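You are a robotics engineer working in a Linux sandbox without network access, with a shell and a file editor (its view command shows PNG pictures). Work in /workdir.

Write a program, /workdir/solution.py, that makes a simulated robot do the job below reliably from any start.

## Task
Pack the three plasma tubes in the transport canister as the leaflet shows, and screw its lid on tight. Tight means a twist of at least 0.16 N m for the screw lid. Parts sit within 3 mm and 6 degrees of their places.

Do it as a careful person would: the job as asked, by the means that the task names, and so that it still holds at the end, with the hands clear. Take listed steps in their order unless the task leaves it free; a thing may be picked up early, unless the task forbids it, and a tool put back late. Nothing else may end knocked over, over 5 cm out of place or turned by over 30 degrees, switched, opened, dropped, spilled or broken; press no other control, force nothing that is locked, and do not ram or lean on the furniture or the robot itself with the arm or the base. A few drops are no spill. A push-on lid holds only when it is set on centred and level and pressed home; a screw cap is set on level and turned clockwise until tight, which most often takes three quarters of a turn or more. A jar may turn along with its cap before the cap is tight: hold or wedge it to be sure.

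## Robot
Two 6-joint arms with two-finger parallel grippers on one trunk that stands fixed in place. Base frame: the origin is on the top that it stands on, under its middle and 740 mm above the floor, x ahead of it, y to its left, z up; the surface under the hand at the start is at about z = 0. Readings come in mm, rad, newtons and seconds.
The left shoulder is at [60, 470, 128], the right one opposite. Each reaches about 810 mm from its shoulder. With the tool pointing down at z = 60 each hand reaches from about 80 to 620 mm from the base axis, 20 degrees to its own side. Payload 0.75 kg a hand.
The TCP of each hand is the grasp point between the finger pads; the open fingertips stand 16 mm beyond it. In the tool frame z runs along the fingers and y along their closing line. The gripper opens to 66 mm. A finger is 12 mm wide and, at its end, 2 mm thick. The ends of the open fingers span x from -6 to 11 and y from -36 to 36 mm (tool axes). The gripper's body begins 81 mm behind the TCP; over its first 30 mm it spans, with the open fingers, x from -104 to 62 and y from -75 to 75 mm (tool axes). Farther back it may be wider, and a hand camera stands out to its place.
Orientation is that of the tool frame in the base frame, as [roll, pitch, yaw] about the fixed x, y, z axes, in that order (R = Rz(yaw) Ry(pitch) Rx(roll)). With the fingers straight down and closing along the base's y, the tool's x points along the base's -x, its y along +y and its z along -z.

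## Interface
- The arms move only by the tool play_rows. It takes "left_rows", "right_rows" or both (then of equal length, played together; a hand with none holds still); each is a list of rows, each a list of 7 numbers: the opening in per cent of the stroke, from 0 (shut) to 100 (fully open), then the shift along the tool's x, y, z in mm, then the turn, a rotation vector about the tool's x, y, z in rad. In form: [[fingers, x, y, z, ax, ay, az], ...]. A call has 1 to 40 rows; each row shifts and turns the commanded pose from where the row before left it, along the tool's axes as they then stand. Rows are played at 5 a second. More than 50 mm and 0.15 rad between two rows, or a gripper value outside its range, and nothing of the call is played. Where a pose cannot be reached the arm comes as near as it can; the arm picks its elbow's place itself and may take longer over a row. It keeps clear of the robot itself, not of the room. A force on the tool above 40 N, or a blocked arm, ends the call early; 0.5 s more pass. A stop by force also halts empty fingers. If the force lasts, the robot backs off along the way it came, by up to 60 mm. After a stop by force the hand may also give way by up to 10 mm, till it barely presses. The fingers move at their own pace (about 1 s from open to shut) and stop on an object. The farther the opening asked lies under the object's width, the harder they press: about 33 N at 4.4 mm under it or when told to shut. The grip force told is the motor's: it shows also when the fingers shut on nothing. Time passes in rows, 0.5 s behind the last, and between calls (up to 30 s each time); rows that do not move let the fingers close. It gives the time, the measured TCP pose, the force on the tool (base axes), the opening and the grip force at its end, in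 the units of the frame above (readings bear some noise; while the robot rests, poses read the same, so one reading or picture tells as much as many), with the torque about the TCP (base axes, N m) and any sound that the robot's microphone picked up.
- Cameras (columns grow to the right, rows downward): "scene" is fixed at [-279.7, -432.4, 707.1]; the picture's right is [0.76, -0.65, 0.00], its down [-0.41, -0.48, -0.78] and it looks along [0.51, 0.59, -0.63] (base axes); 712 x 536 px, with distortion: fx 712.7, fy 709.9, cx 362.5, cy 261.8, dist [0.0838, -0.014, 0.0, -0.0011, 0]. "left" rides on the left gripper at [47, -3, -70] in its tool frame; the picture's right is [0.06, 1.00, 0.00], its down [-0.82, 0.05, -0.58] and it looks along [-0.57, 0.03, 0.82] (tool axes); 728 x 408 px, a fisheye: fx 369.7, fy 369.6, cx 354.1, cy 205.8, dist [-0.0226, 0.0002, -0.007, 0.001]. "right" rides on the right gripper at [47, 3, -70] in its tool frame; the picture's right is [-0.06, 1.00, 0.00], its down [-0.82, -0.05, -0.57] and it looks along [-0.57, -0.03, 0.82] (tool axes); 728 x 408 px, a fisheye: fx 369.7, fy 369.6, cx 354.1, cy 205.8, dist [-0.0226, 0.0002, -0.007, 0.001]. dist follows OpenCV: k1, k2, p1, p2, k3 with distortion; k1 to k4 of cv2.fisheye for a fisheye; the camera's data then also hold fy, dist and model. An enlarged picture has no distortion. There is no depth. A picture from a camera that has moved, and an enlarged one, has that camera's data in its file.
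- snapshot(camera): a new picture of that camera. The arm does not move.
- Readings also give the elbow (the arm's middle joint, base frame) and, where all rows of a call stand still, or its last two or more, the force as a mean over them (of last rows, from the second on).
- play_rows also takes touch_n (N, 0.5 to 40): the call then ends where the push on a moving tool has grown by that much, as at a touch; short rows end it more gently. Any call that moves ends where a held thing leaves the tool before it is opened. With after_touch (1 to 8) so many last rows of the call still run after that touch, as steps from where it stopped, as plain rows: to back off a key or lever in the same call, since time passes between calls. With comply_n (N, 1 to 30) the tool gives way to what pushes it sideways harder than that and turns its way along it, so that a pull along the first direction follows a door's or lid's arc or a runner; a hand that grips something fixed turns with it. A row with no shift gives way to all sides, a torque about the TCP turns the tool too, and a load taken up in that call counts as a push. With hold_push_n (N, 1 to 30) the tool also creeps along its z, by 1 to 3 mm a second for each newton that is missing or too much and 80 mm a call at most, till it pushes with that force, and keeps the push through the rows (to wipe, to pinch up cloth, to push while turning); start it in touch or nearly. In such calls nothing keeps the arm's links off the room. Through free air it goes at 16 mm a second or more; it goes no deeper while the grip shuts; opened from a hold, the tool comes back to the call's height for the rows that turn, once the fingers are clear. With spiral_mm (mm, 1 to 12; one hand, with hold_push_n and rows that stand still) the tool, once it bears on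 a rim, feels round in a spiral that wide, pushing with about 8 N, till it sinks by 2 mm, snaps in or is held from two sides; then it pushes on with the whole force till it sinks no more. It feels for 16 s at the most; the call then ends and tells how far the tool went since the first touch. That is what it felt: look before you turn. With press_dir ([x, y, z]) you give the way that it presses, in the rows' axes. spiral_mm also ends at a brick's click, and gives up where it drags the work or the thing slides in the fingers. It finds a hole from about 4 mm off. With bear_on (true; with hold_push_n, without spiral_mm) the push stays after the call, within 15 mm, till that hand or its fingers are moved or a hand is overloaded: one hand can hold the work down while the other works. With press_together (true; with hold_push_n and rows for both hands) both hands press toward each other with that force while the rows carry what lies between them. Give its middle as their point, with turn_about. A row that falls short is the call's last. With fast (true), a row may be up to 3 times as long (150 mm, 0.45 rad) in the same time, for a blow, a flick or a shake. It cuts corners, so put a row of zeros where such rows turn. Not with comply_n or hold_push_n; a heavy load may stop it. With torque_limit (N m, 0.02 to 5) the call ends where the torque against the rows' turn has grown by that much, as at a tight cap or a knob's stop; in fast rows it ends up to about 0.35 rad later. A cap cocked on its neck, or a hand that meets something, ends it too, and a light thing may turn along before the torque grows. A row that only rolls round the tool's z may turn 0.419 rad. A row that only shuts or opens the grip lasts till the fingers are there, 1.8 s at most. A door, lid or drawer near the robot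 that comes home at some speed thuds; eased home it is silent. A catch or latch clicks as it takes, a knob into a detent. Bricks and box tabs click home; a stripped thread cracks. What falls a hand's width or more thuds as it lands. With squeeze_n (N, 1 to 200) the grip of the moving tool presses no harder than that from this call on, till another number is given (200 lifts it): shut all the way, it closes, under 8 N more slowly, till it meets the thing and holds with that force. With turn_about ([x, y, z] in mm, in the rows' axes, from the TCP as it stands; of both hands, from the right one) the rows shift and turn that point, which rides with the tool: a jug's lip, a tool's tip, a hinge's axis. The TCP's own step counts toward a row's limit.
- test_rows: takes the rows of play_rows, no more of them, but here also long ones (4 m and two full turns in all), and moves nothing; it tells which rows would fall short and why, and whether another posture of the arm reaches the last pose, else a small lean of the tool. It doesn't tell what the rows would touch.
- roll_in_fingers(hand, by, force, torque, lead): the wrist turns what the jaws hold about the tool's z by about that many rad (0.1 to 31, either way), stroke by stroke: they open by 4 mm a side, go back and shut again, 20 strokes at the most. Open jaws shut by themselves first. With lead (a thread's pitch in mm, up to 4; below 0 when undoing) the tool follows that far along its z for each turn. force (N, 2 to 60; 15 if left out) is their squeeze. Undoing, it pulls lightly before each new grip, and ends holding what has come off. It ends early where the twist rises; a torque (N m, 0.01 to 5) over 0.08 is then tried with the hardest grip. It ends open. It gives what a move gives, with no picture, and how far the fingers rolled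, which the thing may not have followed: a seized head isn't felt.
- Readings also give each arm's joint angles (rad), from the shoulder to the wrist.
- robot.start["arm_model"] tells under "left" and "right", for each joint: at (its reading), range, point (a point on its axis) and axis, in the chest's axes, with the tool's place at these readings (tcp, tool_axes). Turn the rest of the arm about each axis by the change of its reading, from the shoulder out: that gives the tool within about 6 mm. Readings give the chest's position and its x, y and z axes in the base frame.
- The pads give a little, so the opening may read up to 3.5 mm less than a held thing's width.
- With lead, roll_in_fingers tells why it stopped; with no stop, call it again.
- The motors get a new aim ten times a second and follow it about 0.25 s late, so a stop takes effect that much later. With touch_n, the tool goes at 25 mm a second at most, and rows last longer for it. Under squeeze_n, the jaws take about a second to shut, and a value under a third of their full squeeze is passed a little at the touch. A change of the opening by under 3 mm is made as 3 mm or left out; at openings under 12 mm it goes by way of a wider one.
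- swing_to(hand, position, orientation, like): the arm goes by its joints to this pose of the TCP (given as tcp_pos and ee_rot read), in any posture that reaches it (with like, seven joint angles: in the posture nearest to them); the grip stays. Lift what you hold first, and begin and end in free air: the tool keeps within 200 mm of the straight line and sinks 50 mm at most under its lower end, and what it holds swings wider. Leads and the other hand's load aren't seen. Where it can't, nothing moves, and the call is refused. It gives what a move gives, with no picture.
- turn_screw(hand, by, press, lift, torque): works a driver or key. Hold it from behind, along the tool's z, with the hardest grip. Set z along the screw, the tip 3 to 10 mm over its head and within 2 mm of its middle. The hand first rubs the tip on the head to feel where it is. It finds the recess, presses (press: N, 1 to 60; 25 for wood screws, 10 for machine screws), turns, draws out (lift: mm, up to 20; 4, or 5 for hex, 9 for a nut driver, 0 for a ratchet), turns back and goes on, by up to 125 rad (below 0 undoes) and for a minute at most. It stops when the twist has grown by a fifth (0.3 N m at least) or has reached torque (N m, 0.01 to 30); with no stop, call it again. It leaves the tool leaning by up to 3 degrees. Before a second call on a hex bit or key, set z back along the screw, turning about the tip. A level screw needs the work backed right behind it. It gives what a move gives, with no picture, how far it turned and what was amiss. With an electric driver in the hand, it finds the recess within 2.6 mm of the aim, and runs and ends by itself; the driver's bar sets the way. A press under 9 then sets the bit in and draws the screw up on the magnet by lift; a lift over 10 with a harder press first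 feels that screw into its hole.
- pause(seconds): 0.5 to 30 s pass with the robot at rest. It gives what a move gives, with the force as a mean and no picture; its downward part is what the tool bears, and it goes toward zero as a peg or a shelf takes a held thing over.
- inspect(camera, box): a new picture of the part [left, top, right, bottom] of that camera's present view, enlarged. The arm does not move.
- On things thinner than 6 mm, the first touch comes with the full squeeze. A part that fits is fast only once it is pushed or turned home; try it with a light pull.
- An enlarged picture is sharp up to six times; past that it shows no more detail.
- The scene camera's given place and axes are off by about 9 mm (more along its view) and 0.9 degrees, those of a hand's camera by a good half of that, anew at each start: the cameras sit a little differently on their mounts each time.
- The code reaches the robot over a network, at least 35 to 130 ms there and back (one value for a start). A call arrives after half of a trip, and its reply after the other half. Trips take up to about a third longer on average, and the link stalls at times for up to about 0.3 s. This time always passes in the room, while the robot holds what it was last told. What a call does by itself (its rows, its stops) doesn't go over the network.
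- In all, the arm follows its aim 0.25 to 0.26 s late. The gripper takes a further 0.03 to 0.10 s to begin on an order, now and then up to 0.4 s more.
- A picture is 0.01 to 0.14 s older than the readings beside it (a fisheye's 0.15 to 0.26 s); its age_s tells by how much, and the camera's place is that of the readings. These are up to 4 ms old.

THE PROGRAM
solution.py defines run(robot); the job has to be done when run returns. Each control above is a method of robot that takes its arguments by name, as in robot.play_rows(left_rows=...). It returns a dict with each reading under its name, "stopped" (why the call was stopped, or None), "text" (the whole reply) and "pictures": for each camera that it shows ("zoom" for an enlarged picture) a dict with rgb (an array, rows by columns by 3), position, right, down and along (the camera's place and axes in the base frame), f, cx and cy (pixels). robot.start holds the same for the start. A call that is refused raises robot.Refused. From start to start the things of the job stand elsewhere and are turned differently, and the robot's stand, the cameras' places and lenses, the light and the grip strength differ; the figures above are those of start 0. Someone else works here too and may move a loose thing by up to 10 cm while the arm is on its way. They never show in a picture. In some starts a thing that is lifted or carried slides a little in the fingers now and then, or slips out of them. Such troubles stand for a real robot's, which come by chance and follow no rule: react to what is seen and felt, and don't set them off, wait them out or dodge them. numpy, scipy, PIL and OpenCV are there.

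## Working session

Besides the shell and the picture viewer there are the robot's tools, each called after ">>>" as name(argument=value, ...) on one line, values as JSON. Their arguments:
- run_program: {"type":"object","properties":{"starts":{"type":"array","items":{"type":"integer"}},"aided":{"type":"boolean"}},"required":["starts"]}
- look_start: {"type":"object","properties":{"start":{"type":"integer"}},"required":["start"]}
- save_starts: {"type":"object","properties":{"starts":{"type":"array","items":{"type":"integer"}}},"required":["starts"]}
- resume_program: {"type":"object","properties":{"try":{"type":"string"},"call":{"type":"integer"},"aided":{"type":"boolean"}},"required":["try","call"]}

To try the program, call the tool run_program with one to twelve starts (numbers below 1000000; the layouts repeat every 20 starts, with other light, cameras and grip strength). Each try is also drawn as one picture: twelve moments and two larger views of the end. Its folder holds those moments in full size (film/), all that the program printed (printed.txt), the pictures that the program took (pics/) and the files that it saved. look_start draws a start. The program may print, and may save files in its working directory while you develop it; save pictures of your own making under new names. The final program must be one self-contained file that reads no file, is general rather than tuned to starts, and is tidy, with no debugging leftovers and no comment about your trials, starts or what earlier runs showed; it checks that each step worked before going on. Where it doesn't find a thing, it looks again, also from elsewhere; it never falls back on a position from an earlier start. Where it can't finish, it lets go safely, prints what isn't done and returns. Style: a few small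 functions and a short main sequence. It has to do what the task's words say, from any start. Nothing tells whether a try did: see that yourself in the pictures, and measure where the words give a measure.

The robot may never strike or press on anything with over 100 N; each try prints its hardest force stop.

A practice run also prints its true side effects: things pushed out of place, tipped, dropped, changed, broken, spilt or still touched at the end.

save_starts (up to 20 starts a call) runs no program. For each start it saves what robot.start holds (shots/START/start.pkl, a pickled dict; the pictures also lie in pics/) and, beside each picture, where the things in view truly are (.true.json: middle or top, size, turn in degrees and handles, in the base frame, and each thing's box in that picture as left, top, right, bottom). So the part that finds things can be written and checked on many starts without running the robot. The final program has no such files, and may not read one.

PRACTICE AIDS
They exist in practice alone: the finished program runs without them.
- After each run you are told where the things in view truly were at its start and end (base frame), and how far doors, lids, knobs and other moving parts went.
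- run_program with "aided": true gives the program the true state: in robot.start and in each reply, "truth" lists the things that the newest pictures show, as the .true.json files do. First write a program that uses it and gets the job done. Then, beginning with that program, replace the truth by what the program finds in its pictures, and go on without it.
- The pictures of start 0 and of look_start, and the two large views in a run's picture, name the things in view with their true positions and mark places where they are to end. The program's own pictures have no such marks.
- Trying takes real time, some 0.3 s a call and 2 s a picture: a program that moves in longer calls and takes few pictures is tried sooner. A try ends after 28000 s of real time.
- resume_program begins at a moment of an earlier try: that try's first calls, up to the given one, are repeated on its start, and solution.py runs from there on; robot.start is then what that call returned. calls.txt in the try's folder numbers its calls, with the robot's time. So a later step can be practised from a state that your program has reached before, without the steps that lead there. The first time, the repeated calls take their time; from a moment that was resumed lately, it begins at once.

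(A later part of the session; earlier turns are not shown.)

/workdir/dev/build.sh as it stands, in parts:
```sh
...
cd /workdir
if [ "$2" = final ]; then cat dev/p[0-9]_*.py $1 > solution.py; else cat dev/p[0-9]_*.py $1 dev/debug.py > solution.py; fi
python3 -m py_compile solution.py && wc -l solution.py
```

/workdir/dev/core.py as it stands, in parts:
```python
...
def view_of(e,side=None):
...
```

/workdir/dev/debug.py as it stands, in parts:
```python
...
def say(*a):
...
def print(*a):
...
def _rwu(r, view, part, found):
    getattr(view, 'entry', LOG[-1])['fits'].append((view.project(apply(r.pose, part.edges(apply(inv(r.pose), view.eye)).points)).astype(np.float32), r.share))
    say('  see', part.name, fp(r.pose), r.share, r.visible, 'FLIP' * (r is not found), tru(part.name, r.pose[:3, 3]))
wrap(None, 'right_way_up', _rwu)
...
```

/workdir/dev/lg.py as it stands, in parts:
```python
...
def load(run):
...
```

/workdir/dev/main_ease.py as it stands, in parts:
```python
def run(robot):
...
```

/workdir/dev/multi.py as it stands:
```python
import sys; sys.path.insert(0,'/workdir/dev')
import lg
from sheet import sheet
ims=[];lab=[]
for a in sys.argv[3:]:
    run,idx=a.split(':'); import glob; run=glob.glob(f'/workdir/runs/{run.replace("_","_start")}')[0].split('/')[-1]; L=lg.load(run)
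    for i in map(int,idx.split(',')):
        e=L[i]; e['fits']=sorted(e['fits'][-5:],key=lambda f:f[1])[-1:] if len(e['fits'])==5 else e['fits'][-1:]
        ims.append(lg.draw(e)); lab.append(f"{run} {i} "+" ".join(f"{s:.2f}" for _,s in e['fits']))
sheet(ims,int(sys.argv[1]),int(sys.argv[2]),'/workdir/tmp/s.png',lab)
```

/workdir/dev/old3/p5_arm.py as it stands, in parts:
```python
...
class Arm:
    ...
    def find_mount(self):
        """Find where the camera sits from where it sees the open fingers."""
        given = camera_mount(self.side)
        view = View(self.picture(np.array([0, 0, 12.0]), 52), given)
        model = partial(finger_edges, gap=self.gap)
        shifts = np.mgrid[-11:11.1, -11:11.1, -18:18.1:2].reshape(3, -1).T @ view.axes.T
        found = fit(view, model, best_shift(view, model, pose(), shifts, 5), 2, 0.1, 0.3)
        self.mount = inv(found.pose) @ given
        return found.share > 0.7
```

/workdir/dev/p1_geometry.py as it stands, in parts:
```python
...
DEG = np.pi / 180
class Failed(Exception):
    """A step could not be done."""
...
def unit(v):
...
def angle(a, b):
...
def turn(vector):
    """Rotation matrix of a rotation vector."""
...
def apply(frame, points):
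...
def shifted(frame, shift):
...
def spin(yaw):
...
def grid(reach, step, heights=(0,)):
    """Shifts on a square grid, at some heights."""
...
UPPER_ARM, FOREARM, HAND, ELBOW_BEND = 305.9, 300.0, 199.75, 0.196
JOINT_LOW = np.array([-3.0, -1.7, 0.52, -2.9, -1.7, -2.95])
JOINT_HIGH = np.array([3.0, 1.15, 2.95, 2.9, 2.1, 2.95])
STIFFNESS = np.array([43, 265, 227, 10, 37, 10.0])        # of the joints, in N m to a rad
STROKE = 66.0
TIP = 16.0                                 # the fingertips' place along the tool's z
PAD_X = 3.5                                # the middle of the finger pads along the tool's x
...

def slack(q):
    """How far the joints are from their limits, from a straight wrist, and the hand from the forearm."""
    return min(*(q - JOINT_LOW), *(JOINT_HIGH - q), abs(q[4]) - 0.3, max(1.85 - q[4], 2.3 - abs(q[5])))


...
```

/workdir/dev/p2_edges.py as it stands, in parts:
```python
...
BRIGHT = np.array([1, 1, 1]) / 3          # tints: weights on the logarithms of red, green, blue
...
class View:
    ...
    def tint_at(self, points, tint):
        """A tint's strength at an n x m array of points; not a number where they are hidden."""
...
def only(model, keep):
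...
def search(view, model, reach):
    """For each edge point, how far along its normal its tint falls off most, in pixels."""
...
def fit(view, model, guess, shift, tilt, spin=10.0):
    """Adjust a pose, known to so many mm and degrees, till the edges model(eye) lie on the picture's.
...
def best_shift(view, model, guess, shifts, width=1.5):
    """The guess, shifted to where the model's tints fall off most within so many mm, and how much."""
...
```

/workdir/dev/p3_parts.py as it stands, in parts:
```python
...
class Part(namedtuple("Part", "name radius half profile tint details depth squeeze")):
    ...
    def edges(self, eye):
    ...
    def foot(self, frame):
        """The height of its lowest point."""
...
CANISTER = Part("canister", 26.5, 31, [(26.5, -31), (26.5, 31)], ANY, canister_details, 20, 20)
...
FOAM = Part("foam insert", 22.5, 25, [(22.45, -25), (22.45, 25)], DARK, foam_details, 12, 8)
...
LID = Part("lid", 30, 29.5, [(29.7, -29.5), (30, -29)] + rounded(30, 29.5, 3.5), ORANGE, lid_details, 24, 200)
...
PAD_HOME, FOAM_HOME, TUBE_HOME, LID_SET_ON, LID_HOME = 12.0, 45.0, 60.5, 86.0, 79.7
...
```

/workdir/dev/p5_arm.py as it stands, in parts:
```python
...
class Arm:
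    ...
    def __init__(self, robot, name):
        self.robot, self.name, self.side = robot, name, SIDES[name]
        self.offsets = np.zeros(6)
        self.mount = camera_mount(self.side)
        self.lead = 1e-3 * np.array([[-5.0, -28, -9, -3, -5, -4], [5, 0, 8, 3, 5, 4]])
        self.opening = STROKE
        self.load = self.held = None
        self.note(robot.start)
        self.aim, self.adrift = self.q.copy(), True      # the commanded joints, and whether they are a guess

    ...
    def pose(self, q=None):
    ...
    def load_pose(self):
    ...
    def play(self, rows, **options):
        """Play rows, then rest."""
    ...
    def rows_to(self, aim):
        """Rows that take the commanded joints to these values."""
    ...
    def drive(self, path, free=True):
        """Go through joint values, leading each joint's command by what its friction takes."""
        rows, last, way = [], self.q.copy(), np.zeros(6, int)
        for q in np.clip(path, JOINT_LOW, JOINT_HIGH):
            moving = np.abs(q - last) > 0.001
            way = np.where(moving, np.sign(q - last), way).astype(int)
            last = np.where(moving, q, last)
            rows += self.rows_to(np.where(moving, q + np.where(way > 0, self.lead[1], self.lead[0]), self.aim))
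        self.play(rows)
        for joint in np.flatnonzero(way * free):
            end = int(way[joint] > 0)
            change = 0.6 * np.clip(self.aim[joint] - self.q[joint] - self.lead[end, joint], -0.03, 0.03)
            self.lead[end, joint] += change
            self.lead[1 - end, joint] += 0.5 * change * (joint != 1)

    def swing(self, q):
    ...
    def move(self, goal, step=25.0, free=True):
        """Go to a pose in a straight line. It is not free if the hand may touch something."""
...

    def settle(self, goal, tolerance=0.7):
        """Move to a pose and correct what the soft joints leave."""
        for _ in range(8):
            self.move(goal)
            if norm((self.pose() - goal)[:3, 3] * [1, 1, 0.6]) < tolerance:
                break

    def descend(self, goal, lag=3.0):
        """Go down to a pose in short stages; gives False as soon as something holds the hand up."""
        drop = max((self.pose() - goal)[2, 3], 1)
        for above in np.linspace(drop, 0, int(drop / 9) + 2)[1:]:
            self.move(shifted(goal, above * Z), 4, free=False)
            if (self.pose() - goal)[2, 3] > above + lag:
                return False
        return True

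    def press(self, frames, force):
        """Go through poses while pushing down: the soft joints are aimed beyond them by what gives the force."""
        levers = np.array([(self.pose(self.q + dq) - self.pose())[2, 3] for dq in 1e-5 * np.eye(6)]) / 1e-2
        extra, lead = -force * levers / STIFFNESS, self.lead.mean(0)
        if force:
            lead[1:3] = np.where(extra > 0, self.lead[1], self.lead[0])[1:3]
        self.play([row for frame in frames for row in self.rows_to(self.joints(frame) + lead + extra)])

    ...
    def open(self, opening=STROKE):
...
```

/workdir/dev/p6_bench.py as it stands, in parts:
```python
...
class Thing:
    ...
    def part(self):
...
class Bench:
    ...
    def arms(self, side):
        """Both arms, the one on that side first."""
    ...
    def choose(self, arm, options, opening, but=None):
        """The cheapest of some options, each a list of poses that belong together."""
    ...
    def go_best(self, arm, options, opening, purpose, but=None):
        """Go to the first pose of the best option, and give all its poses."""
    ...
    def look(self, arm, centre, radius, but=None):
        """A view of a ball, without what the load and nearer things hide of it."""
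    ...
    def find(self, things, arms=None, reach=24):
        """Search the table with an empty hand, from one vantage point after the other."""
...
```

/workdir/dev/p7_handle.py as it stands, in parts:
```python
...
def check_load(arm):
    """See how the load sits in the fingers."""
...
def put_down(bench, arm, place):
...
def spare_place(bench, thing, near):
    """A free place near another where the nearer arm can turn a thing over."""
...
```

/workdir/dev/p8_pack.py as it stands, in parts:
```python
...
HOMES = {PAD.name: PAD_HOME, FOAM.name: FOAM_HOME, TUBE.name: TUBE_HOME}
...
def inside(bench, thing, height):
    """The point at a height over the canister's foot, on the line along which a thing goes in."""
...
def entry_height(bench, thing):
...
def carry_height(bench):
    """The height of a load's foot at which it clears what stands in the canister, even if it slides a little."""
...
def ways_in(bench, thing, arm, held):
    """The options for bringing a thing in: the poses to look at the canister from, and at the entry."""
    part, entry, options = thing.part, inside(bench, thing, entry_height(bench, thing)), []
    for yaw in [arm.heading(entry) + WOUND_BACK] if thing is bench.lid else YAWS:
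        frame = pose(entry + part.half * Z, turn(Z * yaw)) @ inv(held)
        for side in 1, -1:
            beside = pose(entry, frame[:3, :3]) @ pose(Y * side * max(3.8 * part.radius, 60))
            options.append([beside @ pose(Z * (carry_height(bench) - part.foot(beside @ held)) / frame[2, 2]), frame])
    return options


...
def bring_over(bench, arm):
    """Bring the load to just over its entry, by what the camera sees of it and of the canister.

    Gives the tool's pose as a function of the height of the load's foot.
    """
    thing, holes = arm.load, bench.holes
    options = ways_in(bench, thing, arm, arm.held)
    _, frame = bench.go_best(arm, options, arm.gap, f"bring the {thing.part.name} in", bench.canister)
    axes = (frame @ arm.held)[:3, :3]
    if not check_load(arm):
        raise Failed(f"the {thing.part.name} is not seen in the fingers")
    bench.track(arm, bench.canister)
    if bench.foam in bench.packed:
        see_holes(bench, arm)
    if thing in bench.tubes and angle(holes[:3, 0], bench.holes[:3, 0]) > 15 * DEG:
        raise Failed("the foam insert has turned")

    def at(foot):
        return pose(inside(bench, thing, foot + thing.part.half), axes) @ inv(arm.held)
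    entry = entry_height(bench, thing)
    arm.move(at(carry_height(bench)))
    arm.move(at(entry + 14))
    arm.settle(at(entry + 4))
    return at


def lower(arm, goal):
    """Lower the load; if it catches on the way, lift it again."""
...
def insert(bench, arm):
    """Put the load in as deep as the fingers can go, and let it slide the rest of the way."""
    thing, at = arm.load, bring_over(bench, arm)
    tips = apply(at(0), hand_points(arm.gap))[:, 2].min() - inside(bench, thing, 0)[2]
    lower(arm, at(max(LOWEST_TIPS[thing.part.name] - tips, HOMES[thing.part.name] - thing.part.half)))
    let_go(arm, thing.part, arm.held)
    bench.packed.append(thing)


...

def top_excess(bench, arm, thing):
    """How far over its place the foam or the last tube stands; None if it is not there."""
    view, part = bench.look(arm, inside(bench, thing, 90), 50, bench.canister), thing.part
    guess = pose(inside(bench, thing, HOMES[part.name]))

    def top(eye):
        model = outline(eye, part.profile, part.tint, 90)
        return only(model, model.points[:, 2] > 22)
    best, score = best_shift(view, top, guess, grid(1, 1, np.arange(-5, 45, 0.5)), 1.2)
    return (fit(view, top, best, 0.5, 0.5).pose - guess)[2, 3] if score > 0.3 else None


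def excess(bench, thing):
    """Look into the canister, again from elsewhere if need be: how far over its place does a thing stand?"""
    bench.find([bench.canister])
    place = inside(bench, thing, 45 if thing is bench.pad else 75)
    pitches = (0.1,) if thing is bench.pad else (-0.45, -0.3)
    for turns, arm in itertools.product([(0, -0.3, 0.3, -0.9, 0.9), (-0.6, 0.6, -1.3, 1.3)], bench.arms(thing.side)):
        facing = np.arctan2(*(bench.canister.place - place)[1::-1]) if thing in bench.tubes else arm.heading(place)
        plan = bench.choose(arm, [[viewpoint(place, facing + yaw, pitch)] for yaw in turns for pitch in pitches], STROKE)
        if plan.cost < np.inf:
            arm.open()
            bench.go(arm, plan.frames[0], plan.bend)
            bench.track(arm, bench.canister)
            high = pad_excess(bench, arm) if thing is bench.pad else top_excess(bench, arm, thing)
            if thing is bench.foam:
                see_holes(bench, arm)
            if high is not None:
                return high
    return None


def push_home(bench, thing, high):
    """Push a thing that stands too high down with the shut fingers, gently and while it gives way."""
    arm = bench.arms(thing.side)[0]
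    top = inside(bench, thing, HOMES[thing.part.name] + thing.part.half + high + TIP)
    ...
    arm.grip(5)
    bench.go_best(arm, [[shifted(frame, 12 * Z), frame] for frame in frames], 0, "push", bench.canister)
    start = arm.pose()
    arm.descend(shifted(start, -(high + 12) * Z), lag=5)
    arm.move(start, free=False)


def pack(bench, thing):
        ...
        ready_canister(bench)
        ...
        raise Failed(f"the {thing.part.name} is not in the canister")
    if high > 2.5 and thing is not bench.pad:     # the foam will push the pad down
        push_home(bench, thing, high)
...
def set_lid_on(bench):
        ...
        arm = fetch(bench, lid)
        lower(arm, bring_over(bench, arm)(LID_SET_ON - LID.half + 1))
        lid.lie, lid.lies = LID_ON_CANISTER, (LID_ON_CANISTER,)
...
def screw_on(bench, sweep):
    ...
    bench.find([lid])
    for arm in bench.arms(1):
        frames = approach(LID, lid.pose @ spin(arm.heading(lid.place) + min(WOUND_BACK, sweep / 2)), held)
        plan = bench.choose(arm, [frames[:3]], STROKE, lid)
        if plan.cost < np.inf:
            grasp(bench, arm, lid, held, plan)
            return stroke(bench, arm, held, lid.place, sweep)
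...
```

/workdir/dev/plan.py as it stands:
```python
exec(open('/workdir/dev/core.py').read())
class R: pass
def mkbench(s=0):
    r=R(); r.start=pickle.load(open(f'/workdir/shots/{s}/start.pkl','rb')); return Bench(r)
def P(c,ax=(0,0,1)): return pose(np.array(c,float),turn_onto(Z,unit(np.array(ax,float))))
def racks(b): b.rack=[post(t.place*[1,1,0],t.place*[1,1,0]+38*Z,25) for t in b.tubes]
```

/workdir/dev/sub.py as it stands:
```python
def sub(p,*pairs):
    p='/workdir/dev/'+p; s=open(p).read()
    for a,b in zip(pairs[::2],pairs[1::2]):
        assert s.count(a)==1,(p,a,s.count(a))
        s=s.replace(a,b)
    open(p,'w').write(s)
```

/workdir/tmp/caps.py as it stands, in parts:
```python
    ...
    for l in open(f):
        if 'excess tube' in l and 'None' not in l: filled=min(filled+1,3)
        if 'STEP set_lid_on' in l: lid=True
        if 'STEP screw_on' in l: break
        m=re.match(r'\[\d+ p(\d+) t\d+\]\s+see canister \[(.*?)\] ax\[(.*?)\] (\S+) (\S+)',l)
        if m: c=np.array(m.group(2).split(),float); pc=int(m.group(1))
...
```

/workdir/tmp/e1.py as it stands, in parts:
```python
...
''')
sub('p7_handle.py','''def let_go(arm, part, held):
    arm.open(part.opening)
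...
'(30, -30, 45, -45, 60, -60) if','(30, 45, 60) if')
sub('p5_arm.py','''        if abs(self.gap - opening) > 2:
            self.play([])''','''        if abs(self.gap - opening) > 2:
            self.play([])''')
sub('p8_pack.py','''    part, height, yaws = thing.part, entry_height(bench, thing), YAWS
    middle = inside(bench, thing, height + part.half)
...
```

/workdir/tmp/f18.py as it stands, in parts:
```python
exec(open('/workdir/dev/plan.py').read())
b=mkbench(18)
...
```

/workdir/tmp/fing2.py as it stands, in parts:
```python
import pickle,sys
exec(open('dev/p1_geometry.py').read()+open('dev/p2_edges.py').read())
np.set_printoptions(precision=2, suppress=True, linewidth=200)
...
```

```bash
cd /workdir && grep -h "excess" runs/03[23]_start*/say.txt | awk '{n=$5; v=($5=="foam")?$7:$6; a[n]=a[n]" "sprintf("%.1f",v)} END{for(k in a) print k":"a[k]}'; python3 - <<'EOF'
import sys; sys.path.insert(0,'dev')
from sub import sub
sub('p1_geometry.py',
'''STROKE = 66.0
''','''FRICTION = 1e-3 * np.array([[-2, -37, -14.5, -3.7, -2.5, -3], [2.8, -2.5, -1.2, 3, 5.6, 3.6]])
STROKE = 66.0
''',
'''def slack(q):''','''def friction(q):
    """By how much a joint's command has to lead it to turn it back (first row) or on (second row)."""
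    out = UPPER_ARM * np.sin(q[1] + ELBOW_BEND) + FOREARM * np.sin(q[1] + q[2])
    return FRICTION - np.outer([8.8e-5, 2.4e-5], np.eye(6)[1]) * (out - 400)     # the shoulder's grows with its load


def slack(q):''')
sub('p5_arm.py',
'''        self.lead = 1e-3 * np.array([[-5.0, -28, -9, -3, -5, -4], [5, 0, 8, 3, 5, 4]])
''','''        self.drag = np.zeros((2, 6))       # what the joints' friction has beyond its usual values
''',
'''        rows, last, way = [], self.q.copy(), np.zeros(6, int)
        for q in np.clip(path, JOINT_LOW, JOINT_HIGH):
            moving = np.abs(q - last) > 0.001
            way = np.where(moving, np.sign(q - last), way).astype(int)
            last = np.where(moving, q, last)
            rows += self.rows_to(np.where(moving, q + np.where(way > 0, self.lead[1], self.lead[0]), self.aim))
        self.play(rows)
        for joint in np.flatnonzero(way * free):
            end = int(way[joint] > 0)
            change = 0.6 * np.clip(self.aim[joint] - self.q[joint] - self.lead[end, joint], -0.03, 0.03)
            self.lead[end, joint] += change
            self.lead[1 - end, joint] += 0.5 * change * (joint != 1)
''','''        rows, last, way = [], self.q.copy(), np.zeros(6)
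        for q in np.clip(path, JOINT_LOW, JOINT_HIGH):
            moving, (back, on) = np.abs(q - last) > 0.001, friction(q) + self.drag
            way, last = np.where(moving, q - last, way), np.where(moving, q, last)
            rows += self.rows_to(np.where(moving, q + np.where(way > 0, on, back), self.aim))
        self.play(rows)
        if free:
            self.drag += 0.15 * np.clip(last - self.q, -0.01, 0.01) * [way < 0, way > 0]
''',
'''    def settle(self, goal, tolerance=0.7):
        """Move to a pose and correct what the soft joints leave."""
        for _ in range(8):
            self.move(goal)
            if norm((self.pose() - goal)[:3, 3] * [1, 1, 0.6]) < tolerance:
                break

    def descend(self, goal, lag=3.0):''','''    def settle(self, goal):
        """Move to a pose and correct what the soft joints leave."""
        for tolerance in 0.7, 0.7, 0.8, 0.8, 1, 1, 1.5, 3:
            self.move(goal)
            if norm((self.pose() - goal)[:3, 3] * [1, 1, 0.5]) < tolerance:
                return
        raise Failed(f"the {self.name} hand does not get to its place")

    def descend(self, goal):''',
"> above + lag:","> above + 4:",
'''        extra, lead = -force * levers / STIFFNESS, self.lead.mean(0)
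        if force:
            lead[1:3] = np.where(extra > 0, self.lead[1], self.lead[0])[1:3]
''','''        extra, (back, on) = -force * levers / STIFFNESS, friction(self.q) + self.drag
        lead = (back + on) / 2
        if force:
            lead[1:3] = np.where(extra > 0, on, back)[1:3]
''')
sub('p7_handle.py',
'''        for arm in bench.arms(1):
            if arm.load is thing:
                return arm
        bench.find([thing])
''','''        for arm in [arm for arm in bench.arms(1) if arm.load is thing]:
            if bench.choose(arm, ways_in(bench, thing, arm, arm.held), arm.gap, bench.canister).cost < np.inf:
                return arm
            put_down(bench, arm, spare_place(bench, thing, arm.load_pose()[:3, 3]))
        bench.find([thing])
''')
sub('p8_pack.py',
'''TIGHT = ''','''FOAM_LEAN = pose([FOAM.radius - 4, 0, -FOAM.half], turn(18 * DEG * Y)) @ pose([-FOAM.radius, 0, FOAM.half])
TIGHT = ''',
'''        frame = pose(entry + part.half * Z, turn(Z * yaw)) @ inv(held)
        for side in 1, -1:
            beside = pose(entry, frame[:3, :3]) @ pose(Y * side * max(3.8 * part.radius, 60))
            options.append([beside @ pose(Z * (carry_height(bench) - part.foot(beside @ held)) / frame[2, 2]), frame])
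''','''        upright = pose(entry + part.half * Z, turn(Z * yaw))
        frames = [upright @ inv(held)] + [upright @ FOAM_LEAN @ inv(held)] * (part is FOAM)
        for side in 1, -1:
            beside = pose(entry, frames[0][:3, :3]) @ pose(Y * side * max(3.8 * part.radius, 60))
            options.append([beside @ pose(Z * (carry_height(bench) - part.foot(beside @ held)) / beside[2, 2]), *frames])
''',
'''    thing, holes = arm.load, bench.holes
    options = ways_in(bench, thing, arm, arm.held)
    _, frame = bench.go_best(arm, options, arm.gap, f"bring the {thing.part.name} in", bench.canister)
    axes = (frame @ arm.held)[:3, :3]
    if not check_load(arm):
        raise Failed(f"the {thing.part.name} is not seen in the fingers")
''','''    thing, held, holes = arm.load, arm.held, bench.holes
    options = ways_in(bench, thing, arm, held)
    frames = bench.go_best(arm, options, arm.gap, f"bring the {thing.part.name} in", bench.canister)
    if not check_load(arm) or angle(held[:3, 2], arm.held[:3, 2]) > 12 * DEG:
        raise Failed(f"the {thing.part.name} is not where it was in the fingers")
''',
'''    def at(foot):
        return pose(inside(bench, thing, foot + thing.part.half), axes) @ inv(arm.held)
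    entry = entry_height(bench, thing)
    arm.move(at(carry_height(bench)))
    arm.move(at(entry + 14))
    arm.settle(at(entry + 4))
    return at
''','''    def at(foot, stance=FOAM_LEAN if thing is bench.foam else pose()):
        upright = pose(inside(bench, thing, foot + thing.part.half), (frames[1] @ held)[:3, :3])
        return upright @ stance @ inv(arm.held)
    arm.move(at(carry_height(bench)))
    arm.move(at(entry_height(bench, thing) + 14))
    arm.settle(at(entry_height(bench, thing) + 4))
    return at
''',
'''    thing, at = arm.load, bring_over(bench, arm)
''','''    thing, at = arm.load, bring_over(bench, arm)
    if thing is bench.foam:                # it fits closely: dip one edge in, then stand it up against the wall
        lower(arm, at(entry_height(bench, thing) - 5))
        at = partial(at, stance=pose(2.5 * X))
        arm.move(at(entry_height(bench, thing) - 6), 2, free=False)
''',
'''    best, score = best_shift(view, top, guess, grid(1, 1, np.arange(-5, 45, 0.5)), 1.2)
    return (fit(view, top, best, 0.5, 0.5).pose - guess)[2, 3] if score > 0.3 else None
''','''    shifts = [aside * view.axes[:, 0] + up * Z for aside in np.arange(-3, 3.1, 0.75) for up in np.arange(-5, 45, 0.5)]
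    best, score = best_shift(view, top, guess, np.array(shifts), 1.2)
    away = 25 * unit((bench.canister.place - view.eye) * [1, 1, 0])
    near_rim, far_rim = view.tint_at(inside(bench, bench.foam, 2 * CANISTER.half) + [[-away, away]], BRIGHT)[0]
    empty = part is FOAM and near_rim - far_rim < 0.5       # the foam would hide the far side of the white rim
    return (fit(view, top, best, 0.5, 0.5).pose - guess)[2, 3] if score > 0.3 and not empty else None
''',
"-(high + 12) * Z), lag=5)","-(high + 12) * Z))",
"if high > 2.5 and","if high > 3 and",
"(LID_SET_ON - LID.half + 1)","(LID_SET_ON - LID.half - 1)")
EOF
cat > tmp/exc.py <<'EOF'
exec(open('/workdir/dev/plan.py').read())
import re
for f in sorted(glob.glob('/workdir/runs/03[23]_start*/say.txt')):
    L=pickle.load(open(f.replace('say.txt','log.pkl'),'rb')); b=mkbench(); out=[]; n=0
    for l in open(f):
        if 'STEP tube pack' in l: n+=1
        m=re.match(r'\[\d+ p(\d+) t\d+\]\s+see canister \[(.*?)\]',l)
        if m: b.canister.pose=pose(np.array(m.group(2).split(),float)); pc=int(m.group(1))
        m=re.search(r'holes (\S+)',l)
        if m: b.holes=spin(float(m.group(1))*DEG)
        m=re.search(r'excess (foam insert|tube) (\S+)',l)
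        if m:
            v=view_of(L[pc+1]); b.look=lambda *a: v
            b.packed=[b.pad,b.foam]+b.tubes[:n]; t=b.packed[-1]
            h=top_excess(b,None,t)
            away = 25 * unit((b.canister.place - v.eye) * [1, 1, 0]); r=v.tint_at(inside(b, b.foam, 62) + [[-away, away]], BRIGHT)[0]
            out.append(f"{m.group(1)[0]} {m.group(2)[:4]}>{h if h is None else round(h,1)}"+(f"({r[0]-r[1]:.1f})" if t is b.foam else ''))
    print(f.split('/')[-2],*out)
EOF
python3 tmp/exc.py
```

```text
pad: -3.0 -6.0 -2.0 -4.0 1.0 -2.0 -5.0 -3.0 -3.0 -5.0 -3.0 -1.0 -4.0 -5.0 -5.0 -6.0 -5.0 -5.0 -6.0 -4.0 -3.0 -6.0 -5.0
tube: -1.9 -1.4 -2.0 -0.7 -1.1 -5.3 0.0 -0.5 -0.9 -1.4 -0.7 -1.4 -1.6 -1.4 -1.9 -0.6 -2.7 -2.5 0.3 1.9 -3.0 -2.1 -2.2 -2.0 -1.6 -0.8 -2.5 -3.2 0.9 -1.6 -1.6 -0.2 -0.4 -3.6 -1.6 -1.0 -1.6 -1.0 -1.5 -1.6 -3.2 -2.5 0.6 -0.9 -3.5 -1.5 -2.0 0.5 -1.6 -0.3 15.1 16.3 13.2 15.1 0.2 1.1 1.1 7.1 0.0 -1.4 -0.6 0.4 -0.3 -0.2 -0.7 -2.0 0.6 -3.1 0.4 -1.9 -1.0 0.3 -1.4 -2.5
foam: 1.4 0.6 -0.4 -5.0 0.6 30.3 0.0 0.2 0.8 0.2 1.0 1.2 0.2 0.8 2.3 0.9 1.1 1.0 -4.7 -2.0 0.2 -0.3 0.9 1.5
032_start46 f 1.40>0.6(0.9) t -1.8>-0.9 t -1.3>-1.7 t -2.0>12.9
032_start49 f 0.63>-0.7(1.2) t -0.6>-2.1 t -1.0>-2.3 t -5.3>-5.4
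032_start50 f -0.4>-0.4(1.5) t 0.02>-1.2 t -0.4>-1.1 t -0.8>-0.6
032_start51 f -5.0>None(-0.6) t -1.4>-0.2 t -0.6>-1.4 t -1.4>-0.1
032_start52 f 0.55>-0.3(1.2) t -1.5>-1.6 t -1.4>-0.5 t -1.9>-1.4
032_start53 f 30.2>None(-0.0) f 0.00>None(0.4) t -0.6>-0.5 t -2.7>-3.1 t -2.5>-1.8
032_start54 f 0.17>-0.3(2.8) t 0.26>-0.8 t 1.88>-0.2 t -3.0>-2.0
032_start55 f 0.84>-0.0(1.3) t -2.0>-0.7 t -2.2>-2.3 t -1.9>-0.1
032_start57 f 0.22>0.2(1.4) t -1.5>-1.6 t -0.7>-1.1 t -2.4>-1.0
032_start59 f 1.04>0.5(1.2) t -3.1>-1.7 t 0.92>0.6 t -1.6>-3.1
032_start64 f 1.25>0.1(2.0) t -1.6>-2.8 t -0.1>0.1 t -0.3>-0.7
032_start78
033_start60 f 0.22>1.3(1.0) t -3.6>-2.4 t -1.5>-0.9 t -1.0>-0.6
033_start61 f 0.75>0.7(1.0) t -1.6>-0.1 t -0.9>-0.2 t -1.4>0.0
033_start62 f 2.33>1.7(2.4) t -1.6>-0.4 t -3.2>-2.2 t -2.4>-2.0
033_start63 f 0.87>0.4(0.9) t 0.60>-0.2 t -0.9>0.1 t -3.5>-2.4
033_start64 f 1.12>-0.5(0.8) t -1.5>-1.4 t -2.0>-2.0 t 0.48>-0.4
033_start65 f 0.96>0.0(0.9) t -1.6>-0.9 t -0.3>0.3 t 15.1>14.4 t 16.2>14.8 t 13.2>13.8 t 15.0>15.2 t 0.23>-0.8
033_start67 f -4.6>None(0.1) t 1.12>1.5 t 1.13>1.1 t 7.14>7.3 t None>None
033_start68 f -1.9>-0.7(0.8) t -1.4>-0.6 t -0.5>-0.2 t 0.38>-0.4
033_start73 f 0.19>0.7(0.9) t -0.3>0.1 t -0.1>-0.2 t -0.6>-1.0
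033_start74 f -0.3>-0.4(1.0) t -2.0>-0.8 t 0.57>0.0 t -3.1>-2.3
033_start76 f 0.86>-0.1(0.8) t 0.37>-0.5 t -1.9>-1.4 t -1.0>-0.2
033_start78 f 1.46>0.1(2.4) t 0.28>0.2 t -1.3>-1.8 t -2.5>-1.3
```

```bash
cd /workdir && grep -n "excess foam" runs/032_start51/say.txt runs/032_start53/say.txt runs/033_start68/say.txt | cut -c1-150; grep "excess tube" runs/032_start46/say.txt runs/032_start49/say.txt| cut -c1-150; python3 - <<'EOF'
import re,subprocess
a=[]
for r in '032_51','032_53','033_68':
    for l in open('/workdir/runs/'+r.replace('_','_start')+'/say.txt'):
        if 'excess foam' in l: a.append(f"{r}:{int(re.search(r' p(\d+)',l).group(1))-1}")
for r in '032_46','032_49':
    l=[l for l in open('/workdir/runs/'+r.replace('_','_start')+'/say.txt') if 'excess tube' in l][-1]; a.append(f"{r}:{int(re.search(r' p(\d+)',l).group(1))}")
subprocess.run(['python3','/workdir/dev/multi.py','3','420',*a])
EOF
```

```text
runs/032_start51/say.txt:61:[174 p44 t340]   excess foam insert -5.01 T[112.0, 30.0, 45.0] t0 y3.0
runs/032_start53/say.txt:95:[245 p75 t504]   excess foam insert 30.27 T[167.0, 20.0, 79.0] t17 y-60.0
runs/032_start53/say.txt:99:[260 p78 t533]   excess foam insert 0.00 T[169.0, 15.0, 45.0] t0 y-61.0
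runs/033_start68/say.txt:52:[138 p42 t280]   excess foam insert -1.97 T[162.0, 31.0, 45.0] t0 y150.0
runs/032_start46/say.txt:[175 p48 t343]   excess tube -1.86 T[128.0, -51.0, 61.0] t0 y-82.0
runs/032_start46/say.txt:[207 p54 t399]   excess tube -1.39 T[119.0, -32.0, 61.0] t0 y-93.0
runs/032_start46/say.txt:[236 p60 t453]   excess tube -2.03 T[108.0, -50.0, 61.0] t0 y-78.0
runs/032_start49/say.txt:[184 p51 t380]   excess tube -0.65 T[206.0, -28.0, 61.0] t0 y-88.0
runs/032_start49/say.txt:[212 p57 t432]   excess tube -1.05 T[189.0, -16.0, 61.0] t0 y-85.0
runs/032_start49/say.txt:[241 p63 t488]   excess tube -5.33 T[186.0, -36.0, 61.0] t0 y-108.0
```

View /workdir/tmp/s.png

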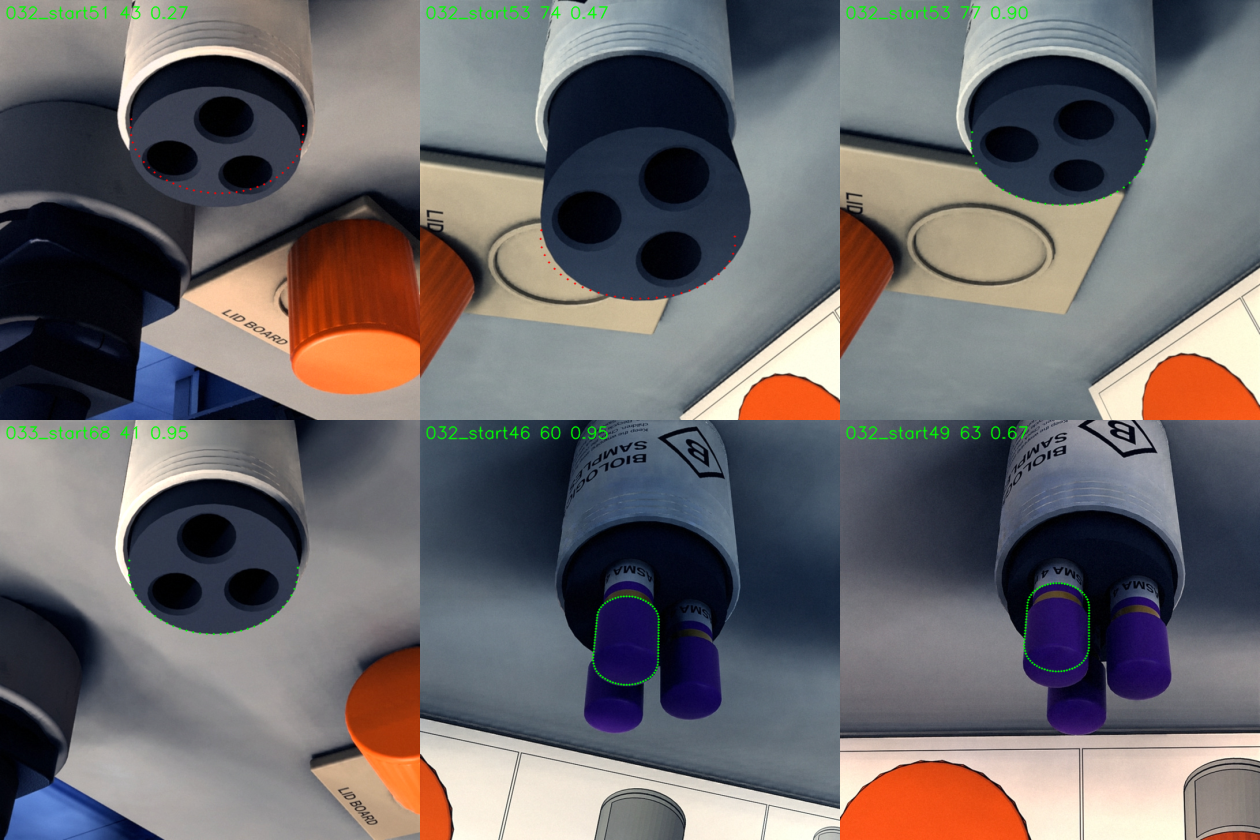

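```bash
cd /workdir && python3 - <<'EOF'
s=open('dev/p8_pack.py').read()
a=s.index('def top_excess'); b=s.index('def excess')
s=s[:a]+'''def top_excess(bench, arm, thing):
    """How far over its place the foam or the last tube stands; None if it is not there."""
    view, part = bench.look(arm, inside(bench, thing, 90), 50, bench.canister), thing.part
    home = pose(inside(bench, thing, HOMES[part.name]))
    guesses = [home @ spin(a * DEG) for a in range(0, 120, 5)] if part is FOAM else [home]

    def top(eye):
        model = part.edges(eye)
        return only(model, model.points[:, 2] > 22)
    for heights, enough in (np.arange(-3, 3, 0.5), 0.6), (np.arange(3, 45), 0.4):
        shifts = np.array([aside * view.axes[:, 0] + up * Z for aside in range(-3, 4) for up in heights])
        best, _ = max((best_shift(view, top, guess, shifts, 1.2) for guess in guesses), key=lambda pair: pair[1])
        found = fit(view, top, best, 0.7, 1, 3)
        if found.share > enough:
            return (found.pose - home)[2, 3]
    return None


'''+s[b:]
open('dev/p8_pack.py','w').write(s)
t=open('tmp/exc.py').read()
t=t.replace("for f in sorted","_fit=fit; SH=[]\ndef fit(*a):\n    r=_fit(*a); SH.append(int(r.share*100)); return r\nfor f in sorted",1)
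t=t.replace('''+(f"({r[0]-r[1]:.1f})" if t is b.foam else ''))''','''+str(SH)); SH.clear()''')
open('tmp/exc.py','w').write(t)
EOF
time python3 tmp/exc.py
```

```text
032_start46 f 1.40>0.6[90] t -1.8>-0.8[82] t -1.3>-1.7[99] t -2.0>-1.0[93]
032_start49 f 0.63>-0.7[88] t -0.6>-2.2[79] t -1.0>-1.8[98] t -5.3>-0.5[97]
032_start50 f -0.4>-0.3[92] t 0.02>-1.0[97] t -0.4>-1.2[99] t -0.8>-0.6[98]
032_start51 f -5.0>-1.6[79] t -1.4>0.1[94] t -0.6>-1.1[99] t -1.4>-0.1[94]
032_start52 f 0.55>-0.3[89] t -1.5>-1.5[77] t -1.4>-0.4[90] t -1.9>-1.6[94]
032_start53 f 30.2>None[26, 33] f 0.00>-0.3[90] t -0.6>-0.3[92] t -2.7>-2.9[98] t -2.5>-1.4[95]
032_start54 f 0.17>0.1[95] t 0.26>-0.8[78] t 1.88>-0.1[78] t -3.0>-1.9[92]
032_start55 f 0.84>0.6[96] t -2.0>-0.8[93] t -2.2>-1.7[76] t -1.9>-0.1[97]
032_start57 f 0.22>-0.2[86] t -1.5>-1.5[98] t -0.7>-1.0[99] t -2.4>-0.6[97]
032_start59 f 1.04>0.2[92] t -3.1>-1.6[79] t 0.92>0.7[99] t -1.6>-3.0[67]
032_start64 f 1.25>0.5[94] t -1.6>-2.4[95] t -0.1>0.2[99] t -0.3>-0.5[77]
032_start78
033_start60 f 0.22>1.0[93] t -3.6>-2.4[98] t -1.5>-0.9[99] t -1.0>-0.6[97]
033_start61 f 0.75>0.7[94] t -1.6>0.2[97] t -0.9>-0.0[98] t -1.4>-0.4[91]
033_start62 f 2.33>1.9[91] t -1.6>-0.4[94] t -3.2>-2.2[94] t -2.4>-1.9[93]
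033_start63 f 0.87>0.6[96] t 0.60>-0.3[97] t -0.9>0.3[97] t -3.5>-2.4[92]
033_start64 f 1.12>0.3[95] t -1.5>-0.9[85] t -2.0>-1.7[95] t 0.48>-0.1[89]
033_start65 f 0.96>0.3[94] t -1.6>-0.9[97] t -0.3>0.1[96] t 15.1>-1.9[86] t 16.2>14.8[33, 40] t 13.2>None[31, 38] t 15.0>-0.9[83] t 0.23>-0.8[89]
033_start67 f -4.6>None[20, 13] t 1.12>1.4[99] t 1.13>1.1[99] t 7.14>None[27, 37] t None>None[24, 37]
033_start68 f -1.9>-0.8[96] t -1.4>-0.4[96] t -0.5>-0.2[99] t 0.38>-0.1[87]
033_start73 f 0.19>-0.3[85] t -0.3>0.2[93] t -0.1>0.0[95] t -0.6>-0.5[98]
033_start74 f -0.3>-0.5[94] t -2.0>-1.1[81] t 0.57>0.1[95] t -3.1>-2.1[97]
033_start76 f 0.86>0.4[95] t 0.37>-0.2[81] t -1.9>-1.1[86] t -1.0>-0.4[96]
033_start78 f 1.46>0.1[96] t 0.28>0.4[97] t -1.3>-1.4[82] t -2.5>-1.1[97]
real	0m3.061s
user	0m3.075s
sys	0m0.148s
```

```bash
cd /workdir && python3 - <<'EOF'
import sys; sys.path.insert(0,'dev')
from sub import sub
sub('p8_pack.py',
'''    for heights, enough in (np.arange(-3, 3, 0.5), 0.6), (np.arange(3, 45), 0.4):
        shifts = np.array([aside * view.axes[:, 0] + up * Z for aside in range(-3, 4) for up in heights])
''','''    for heights, aside, tilt in (np.arange(-6, 3, 0.5), 3, 1), (np.arange(3, 45), 9, 8):
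        shifts = np.array([across * view.axes[:, 0] + up * Z for across in range(-aside, aside + 1) for up in heights])
''',
'''        found = fit(view, top, best, 0.7, 1, 3)
        if found.share > enough:
''','''        found = fit(view, top, best, aside / 4, tilt, 3)
        if found.share > 0.6:
''')
EOF
time python3 tmp/exc.py | grep "53\|65\|67\|59\|51"
```

```text
032_start46 f 1.40>0.6[89] t -1.8>-0.8[83] t -1.3>-1.7[99] t -2.0>-5.8[67]
032_start51 f -5.0>-1.6[79] t -1.4>0.1[95] t -0.6>-1.0[99] t -1.4>-0.1[94]
032_start53 f 30.2>None[31, 42] f 0.00>-0.3[90] t -0.6>-0.3[92] t -2.7>-2.9[98] t -2.5>-1.2[97]
032_start59 f 1.04>0.3[92] t -3.1>-1.6[79] t 0.92>0.7[99] t -1.6>-2.9[67]
033_start65 f 0.96>0.3[94] t -1.6>-0.9[97] t -0.3>0.0[97] t 15.1>-1.9[87] t 16.2>None[34, 51] t 13.2>None[31, 54] t 15.0>-0.8[84] t 0.23>-0.9[90]
033_start67 f -4.6>-6.6[63] t 1.12>1.4[99] t 1.13>1.1[99] t 7.14>7.7[27, 61] t None>None[26, 42]
real	0m3.371s
user	0m3.403s
sys	0m0.132s
```

```bash
cd /workdir && python3 - <<'EOF'
s=open('dev/p8_pack.py').read()
a=s.index('def top_excess'); b=s.index('def excess')
s=s[:a]+'''def top_excess(bench, arm, thing):
    """How far over its place the foam or the last tube stands; None if it is not there."""
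    view, part = bench.look(arm, inside(bench, thing, 90), 50, bench.canister), thing.part
    home, yaws = inside(bench, thing, HOMES[part.name]), np.arange(0, 120 if part is FOAM else 1, 12) * DEG

    def top(eye):
        model = part.edges(eye)
        return only(model, model.points[:, 2] > 22)
    for heights, shift, tilt in ([-1, 1], 1.5, 1), (range(6, 45, 6), 4, 8):
        fits = [fit(view, top, shifted(spin(yaw), home + up * Z), shift, tilt) for up in heights for yaw in yaws]
        found = max(fits, key=lambda found: found.share)
        if found.share > 0.65:
            return (apply(found.pose, part.half * Z) - home - part.half * Z) @ view.axes[:, 1] / view.axes[2, 1]
    return None


'''+s[b:]
open('dev/p8_pack.py','w').write(s)
t=open('tmp/exc.py').read()
t=t.replace("+str(SH))","+str([max(SH[:20 if t is b.foam else 2]),max(SH[20 if t is b.foam else 2:]+[0])]))")
open('tmp/exc.py','w').write(t)
EOF
time python3 tmp/exc.py | tr -d ','
```

```text
032_start46 f 1.40>-0.1[93 0] t -1.8>-1.1[95 0] t -1.3>-2.2[99 0] t -2.0>-0.8[95 0]
032_start49 f 0.63>-1.0[95 0] t -0.6>-2.3[97 0] t -1.0>-2.3[99 0] t -5.3>-0.4[96 0]
032_start50 f -0.4>-1.1[95 0] t 0.02>-1.4[98 0] t -0.4>-1.6[99 0] t -0.8>-0.5[98 0]
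032_start51 f -5.0>-1.4[79 0] t -1.4>-0.4[97 0] t -0.6>-1.8[99 0] t -1.4>-0.3[95 0]
032_start52 f 0.55>-0.8[95 0] t -1.5>-1.7[95 0] t -1.4>-0.8[89 0] t -1.9>-1.1[95 0]
032_start53 f 30.2>22.5[39 97] f 0.00>-0.8[92 0] t -0.6>-0.5[95 0] t -2.7>-3.4[98 0] t -2.5>-1.2[97 0]
032_start54 f 0.17>-0.2[95 0] t 0.26>-0.9[92 0] t 1.88>0.2[94 0] t -3.0>-1.6[94 0]
032_start55 f 0.84>-0.2[96 0] t -2.0>-1.0[96 0] t -2.2>-2.1[97 0] t -1.9>-0.3[98 0]
032_start57 f 0.22>-0.5[93 0] t -1.5>-1.9[98 0] t -0.7>-1.2[99 0] t -2.4>-0.8[97 0]
032_start59 f 1.04>-0.2[96 0] t -3.1>-1.4[98 0] t 0.92>0.3[99 0] t -1.6>-2.2[92 0]
032_start64 f 1.25>-0.3[96 0] t -1.6>-2.9[98 0] t -0.1>-0.3[99 0] t -0.3>-1.0[94 0]
032_start78
033_start60 f 0.22>0.4[95 0] t -3.6>-2.8[98 0] t -1.5>-0.9[98 0] t -1.0>-0.7[97 0]
033_start61 f 0.75>0.2[95 0] t -1.6>-0.6[97 0] t -0.9>-0.6[99 0] t -1.4>-0.4[91 0]
033_start62 f 2.33>1.1[94 0] t -1.6>-0.8[95 0] t -3.2>-2.2[95 0] t -2.4>-2.7[93 0]
033_start63 f 0.87>0.0[97 0] t 0.60>-0.7[98 0] t -0.9>-0.2[98 0] t -3.5>-2.3[94 0]
033_start64 f 1.12>-0.6[96 0] t -1.5>-1.7[97 0] t -2.0>-2.5[99 0] t 0.48>-0.4[93 0]
033_start65 f 0.96>-0.2[94 0] t -1.6>-1.3[98 0] t -0.3>0.2[98 0] t 15.1>-1.9[92 0] t 16.2>-1.1[92 0] t 13.2>-1.4[92 0] t 15.0>-0.6[90 0] t 0.23>-1.5[93 0]
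033_start67 f -4.6>None[39 57] t 1.12>1.2[99 0] t 1.13>0.9[99 0] t 7.14>None[27 51] t None>None[20 39]
033_start68 f -1.9>-1.4[97 0] t -1.4>-1.0[96 0] t -0.5>-0.6[99 0] t 0.38>-0.6[92 0]
033_start73 f 0.19>-0.9[87 0] t -0.3>-0.4[94 0] t -0.1>-0.6[97 0] t -0.6>-0.5[99 0]
033_start74 f -0.3>-1.0[96 0] t -2.0>-1.2[95 0] t 0.57>-0.3[98 0] t -3.1>-1.8[96 0]
033_start76 f 0.86>-0.3[96 0] t 0.37>-0.7[93 0] t -1.9>-1.8[99 0] t -1.0>-0.1[96 0]
033_start78 f 1.46>-0.4[97 0] t 0.28>-0.2[97 0] t -1.3>-2.2[99 0] t -2.5>-1.3[97 0]
real	0m9.819s
user	0m9.875s
sys	0m0.112s
```

```bash
cd /workdir && python3 - <<'EOF'
import sys; sys.path.insert(0,'dev')
from sub import sub
sub('p8_pack.py',"found.share > 0.65","found.share > 0.7",
"[[shifted(frame, 12 * Z), frame] for","[[shifted(frame, 22 * Z), frame] for",
"-(high + 12) * Z))","-(high + 22) * Z))")
sub('debug.py',"'FLIP' * (r is not found)","'FLIP' * (r.pose[:3, 2] @ found.pose[:3, 2] < 0)")
EOF
dev/build.sh dev/main.py && python3 tmp/f18.py | head -2 && python3 tmp/feas.py | cut -c1-200
```

```text
1668 solution.py
[0, 0] None inf left 3.4 45 None inf None
[-5, 5] None inf left 3.6 45 None inf None
{'name': 'absorbent pad', 'centre': [25.0, 285.0, 15.0], 'size': [45.0, 45.0, 16.0], 'yaw': -113.0, 'tilt': 19, 'foot_top_z': [-2.0, 31.0], 'box': [346, -196, 395, -179]}
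(105, -40) True [0.1 0.1 0.1 0.1 0.2 0.3 0.2 0.2 0.1 0.1 0.1 0.1 0.1] [[1.1, 5.0], [inf, inf]] [0.1 0.2 0.1]
(105, 40) True [0.1 0.2 0.2 0.2 0.2 0.3 0.3 0.2 0.1 0.1 0.1 0.1 0.1] [[0.8, inf], [1.3, 0.5]] [0.2 0.1 0.1]
(200, 0) True [0.1 0.1 0.1 0.1 0.2 0.3 0.3 0.2 0.1 0.1 0.1 0.1 0.1] [[0.9, inf], [0.7, inf]] [0.1 0.2 0.1]
(180, 30) True [0.1 0.1 0.1 0.1 0.2 0.3 0.3 0.2 0.1 0.1 0.1 0.1 0.1] [[0.9, inf], [0.8, 0.8]] [0.1 0.2 0.1]
(180, -30) True [0.1 0.1 0.1 0.1 0.2 0.3 0.3 0.2 0.1 0.1 0.1 0.1 0.1] [[1.0, 0.8], [0.7, inf]] [0.1 0.3 0.1]
(130, -50) True [0.2 0.1 0.1 0.1 0.2 0.3 0.2 0.2 0.1 0.1 0.1 0.1 0.2] [[1.0, 0.7], [inf, inf]] [0.1 0.2 0.1]
(215, 5) True [0.1 0.1 0.1 0.1 0.2 0.3 0.4 0.2 0.1 0.1 0.1 0.1 0.1] [[1.0, inf], [0.7, inf]] [0.1 0.3 0.1]
(102, 0) True [0.8 0.2 0.2 0.2 0.2 0.3 0.2 0.2 0.1 0.1 0.1 0.1 0.8] [[1.1, inf], [inf, 1.3]] [0.2 0.1 0.1]
(140, 48) True [0.1 0.2 0.1 0.1 0.2 0.3 0.3 0.2 0.1 0.1 0.1 0.1 0.1] [[0.8, inf], [0.8, 0.5]] [0.1 0.1 0.1]
```

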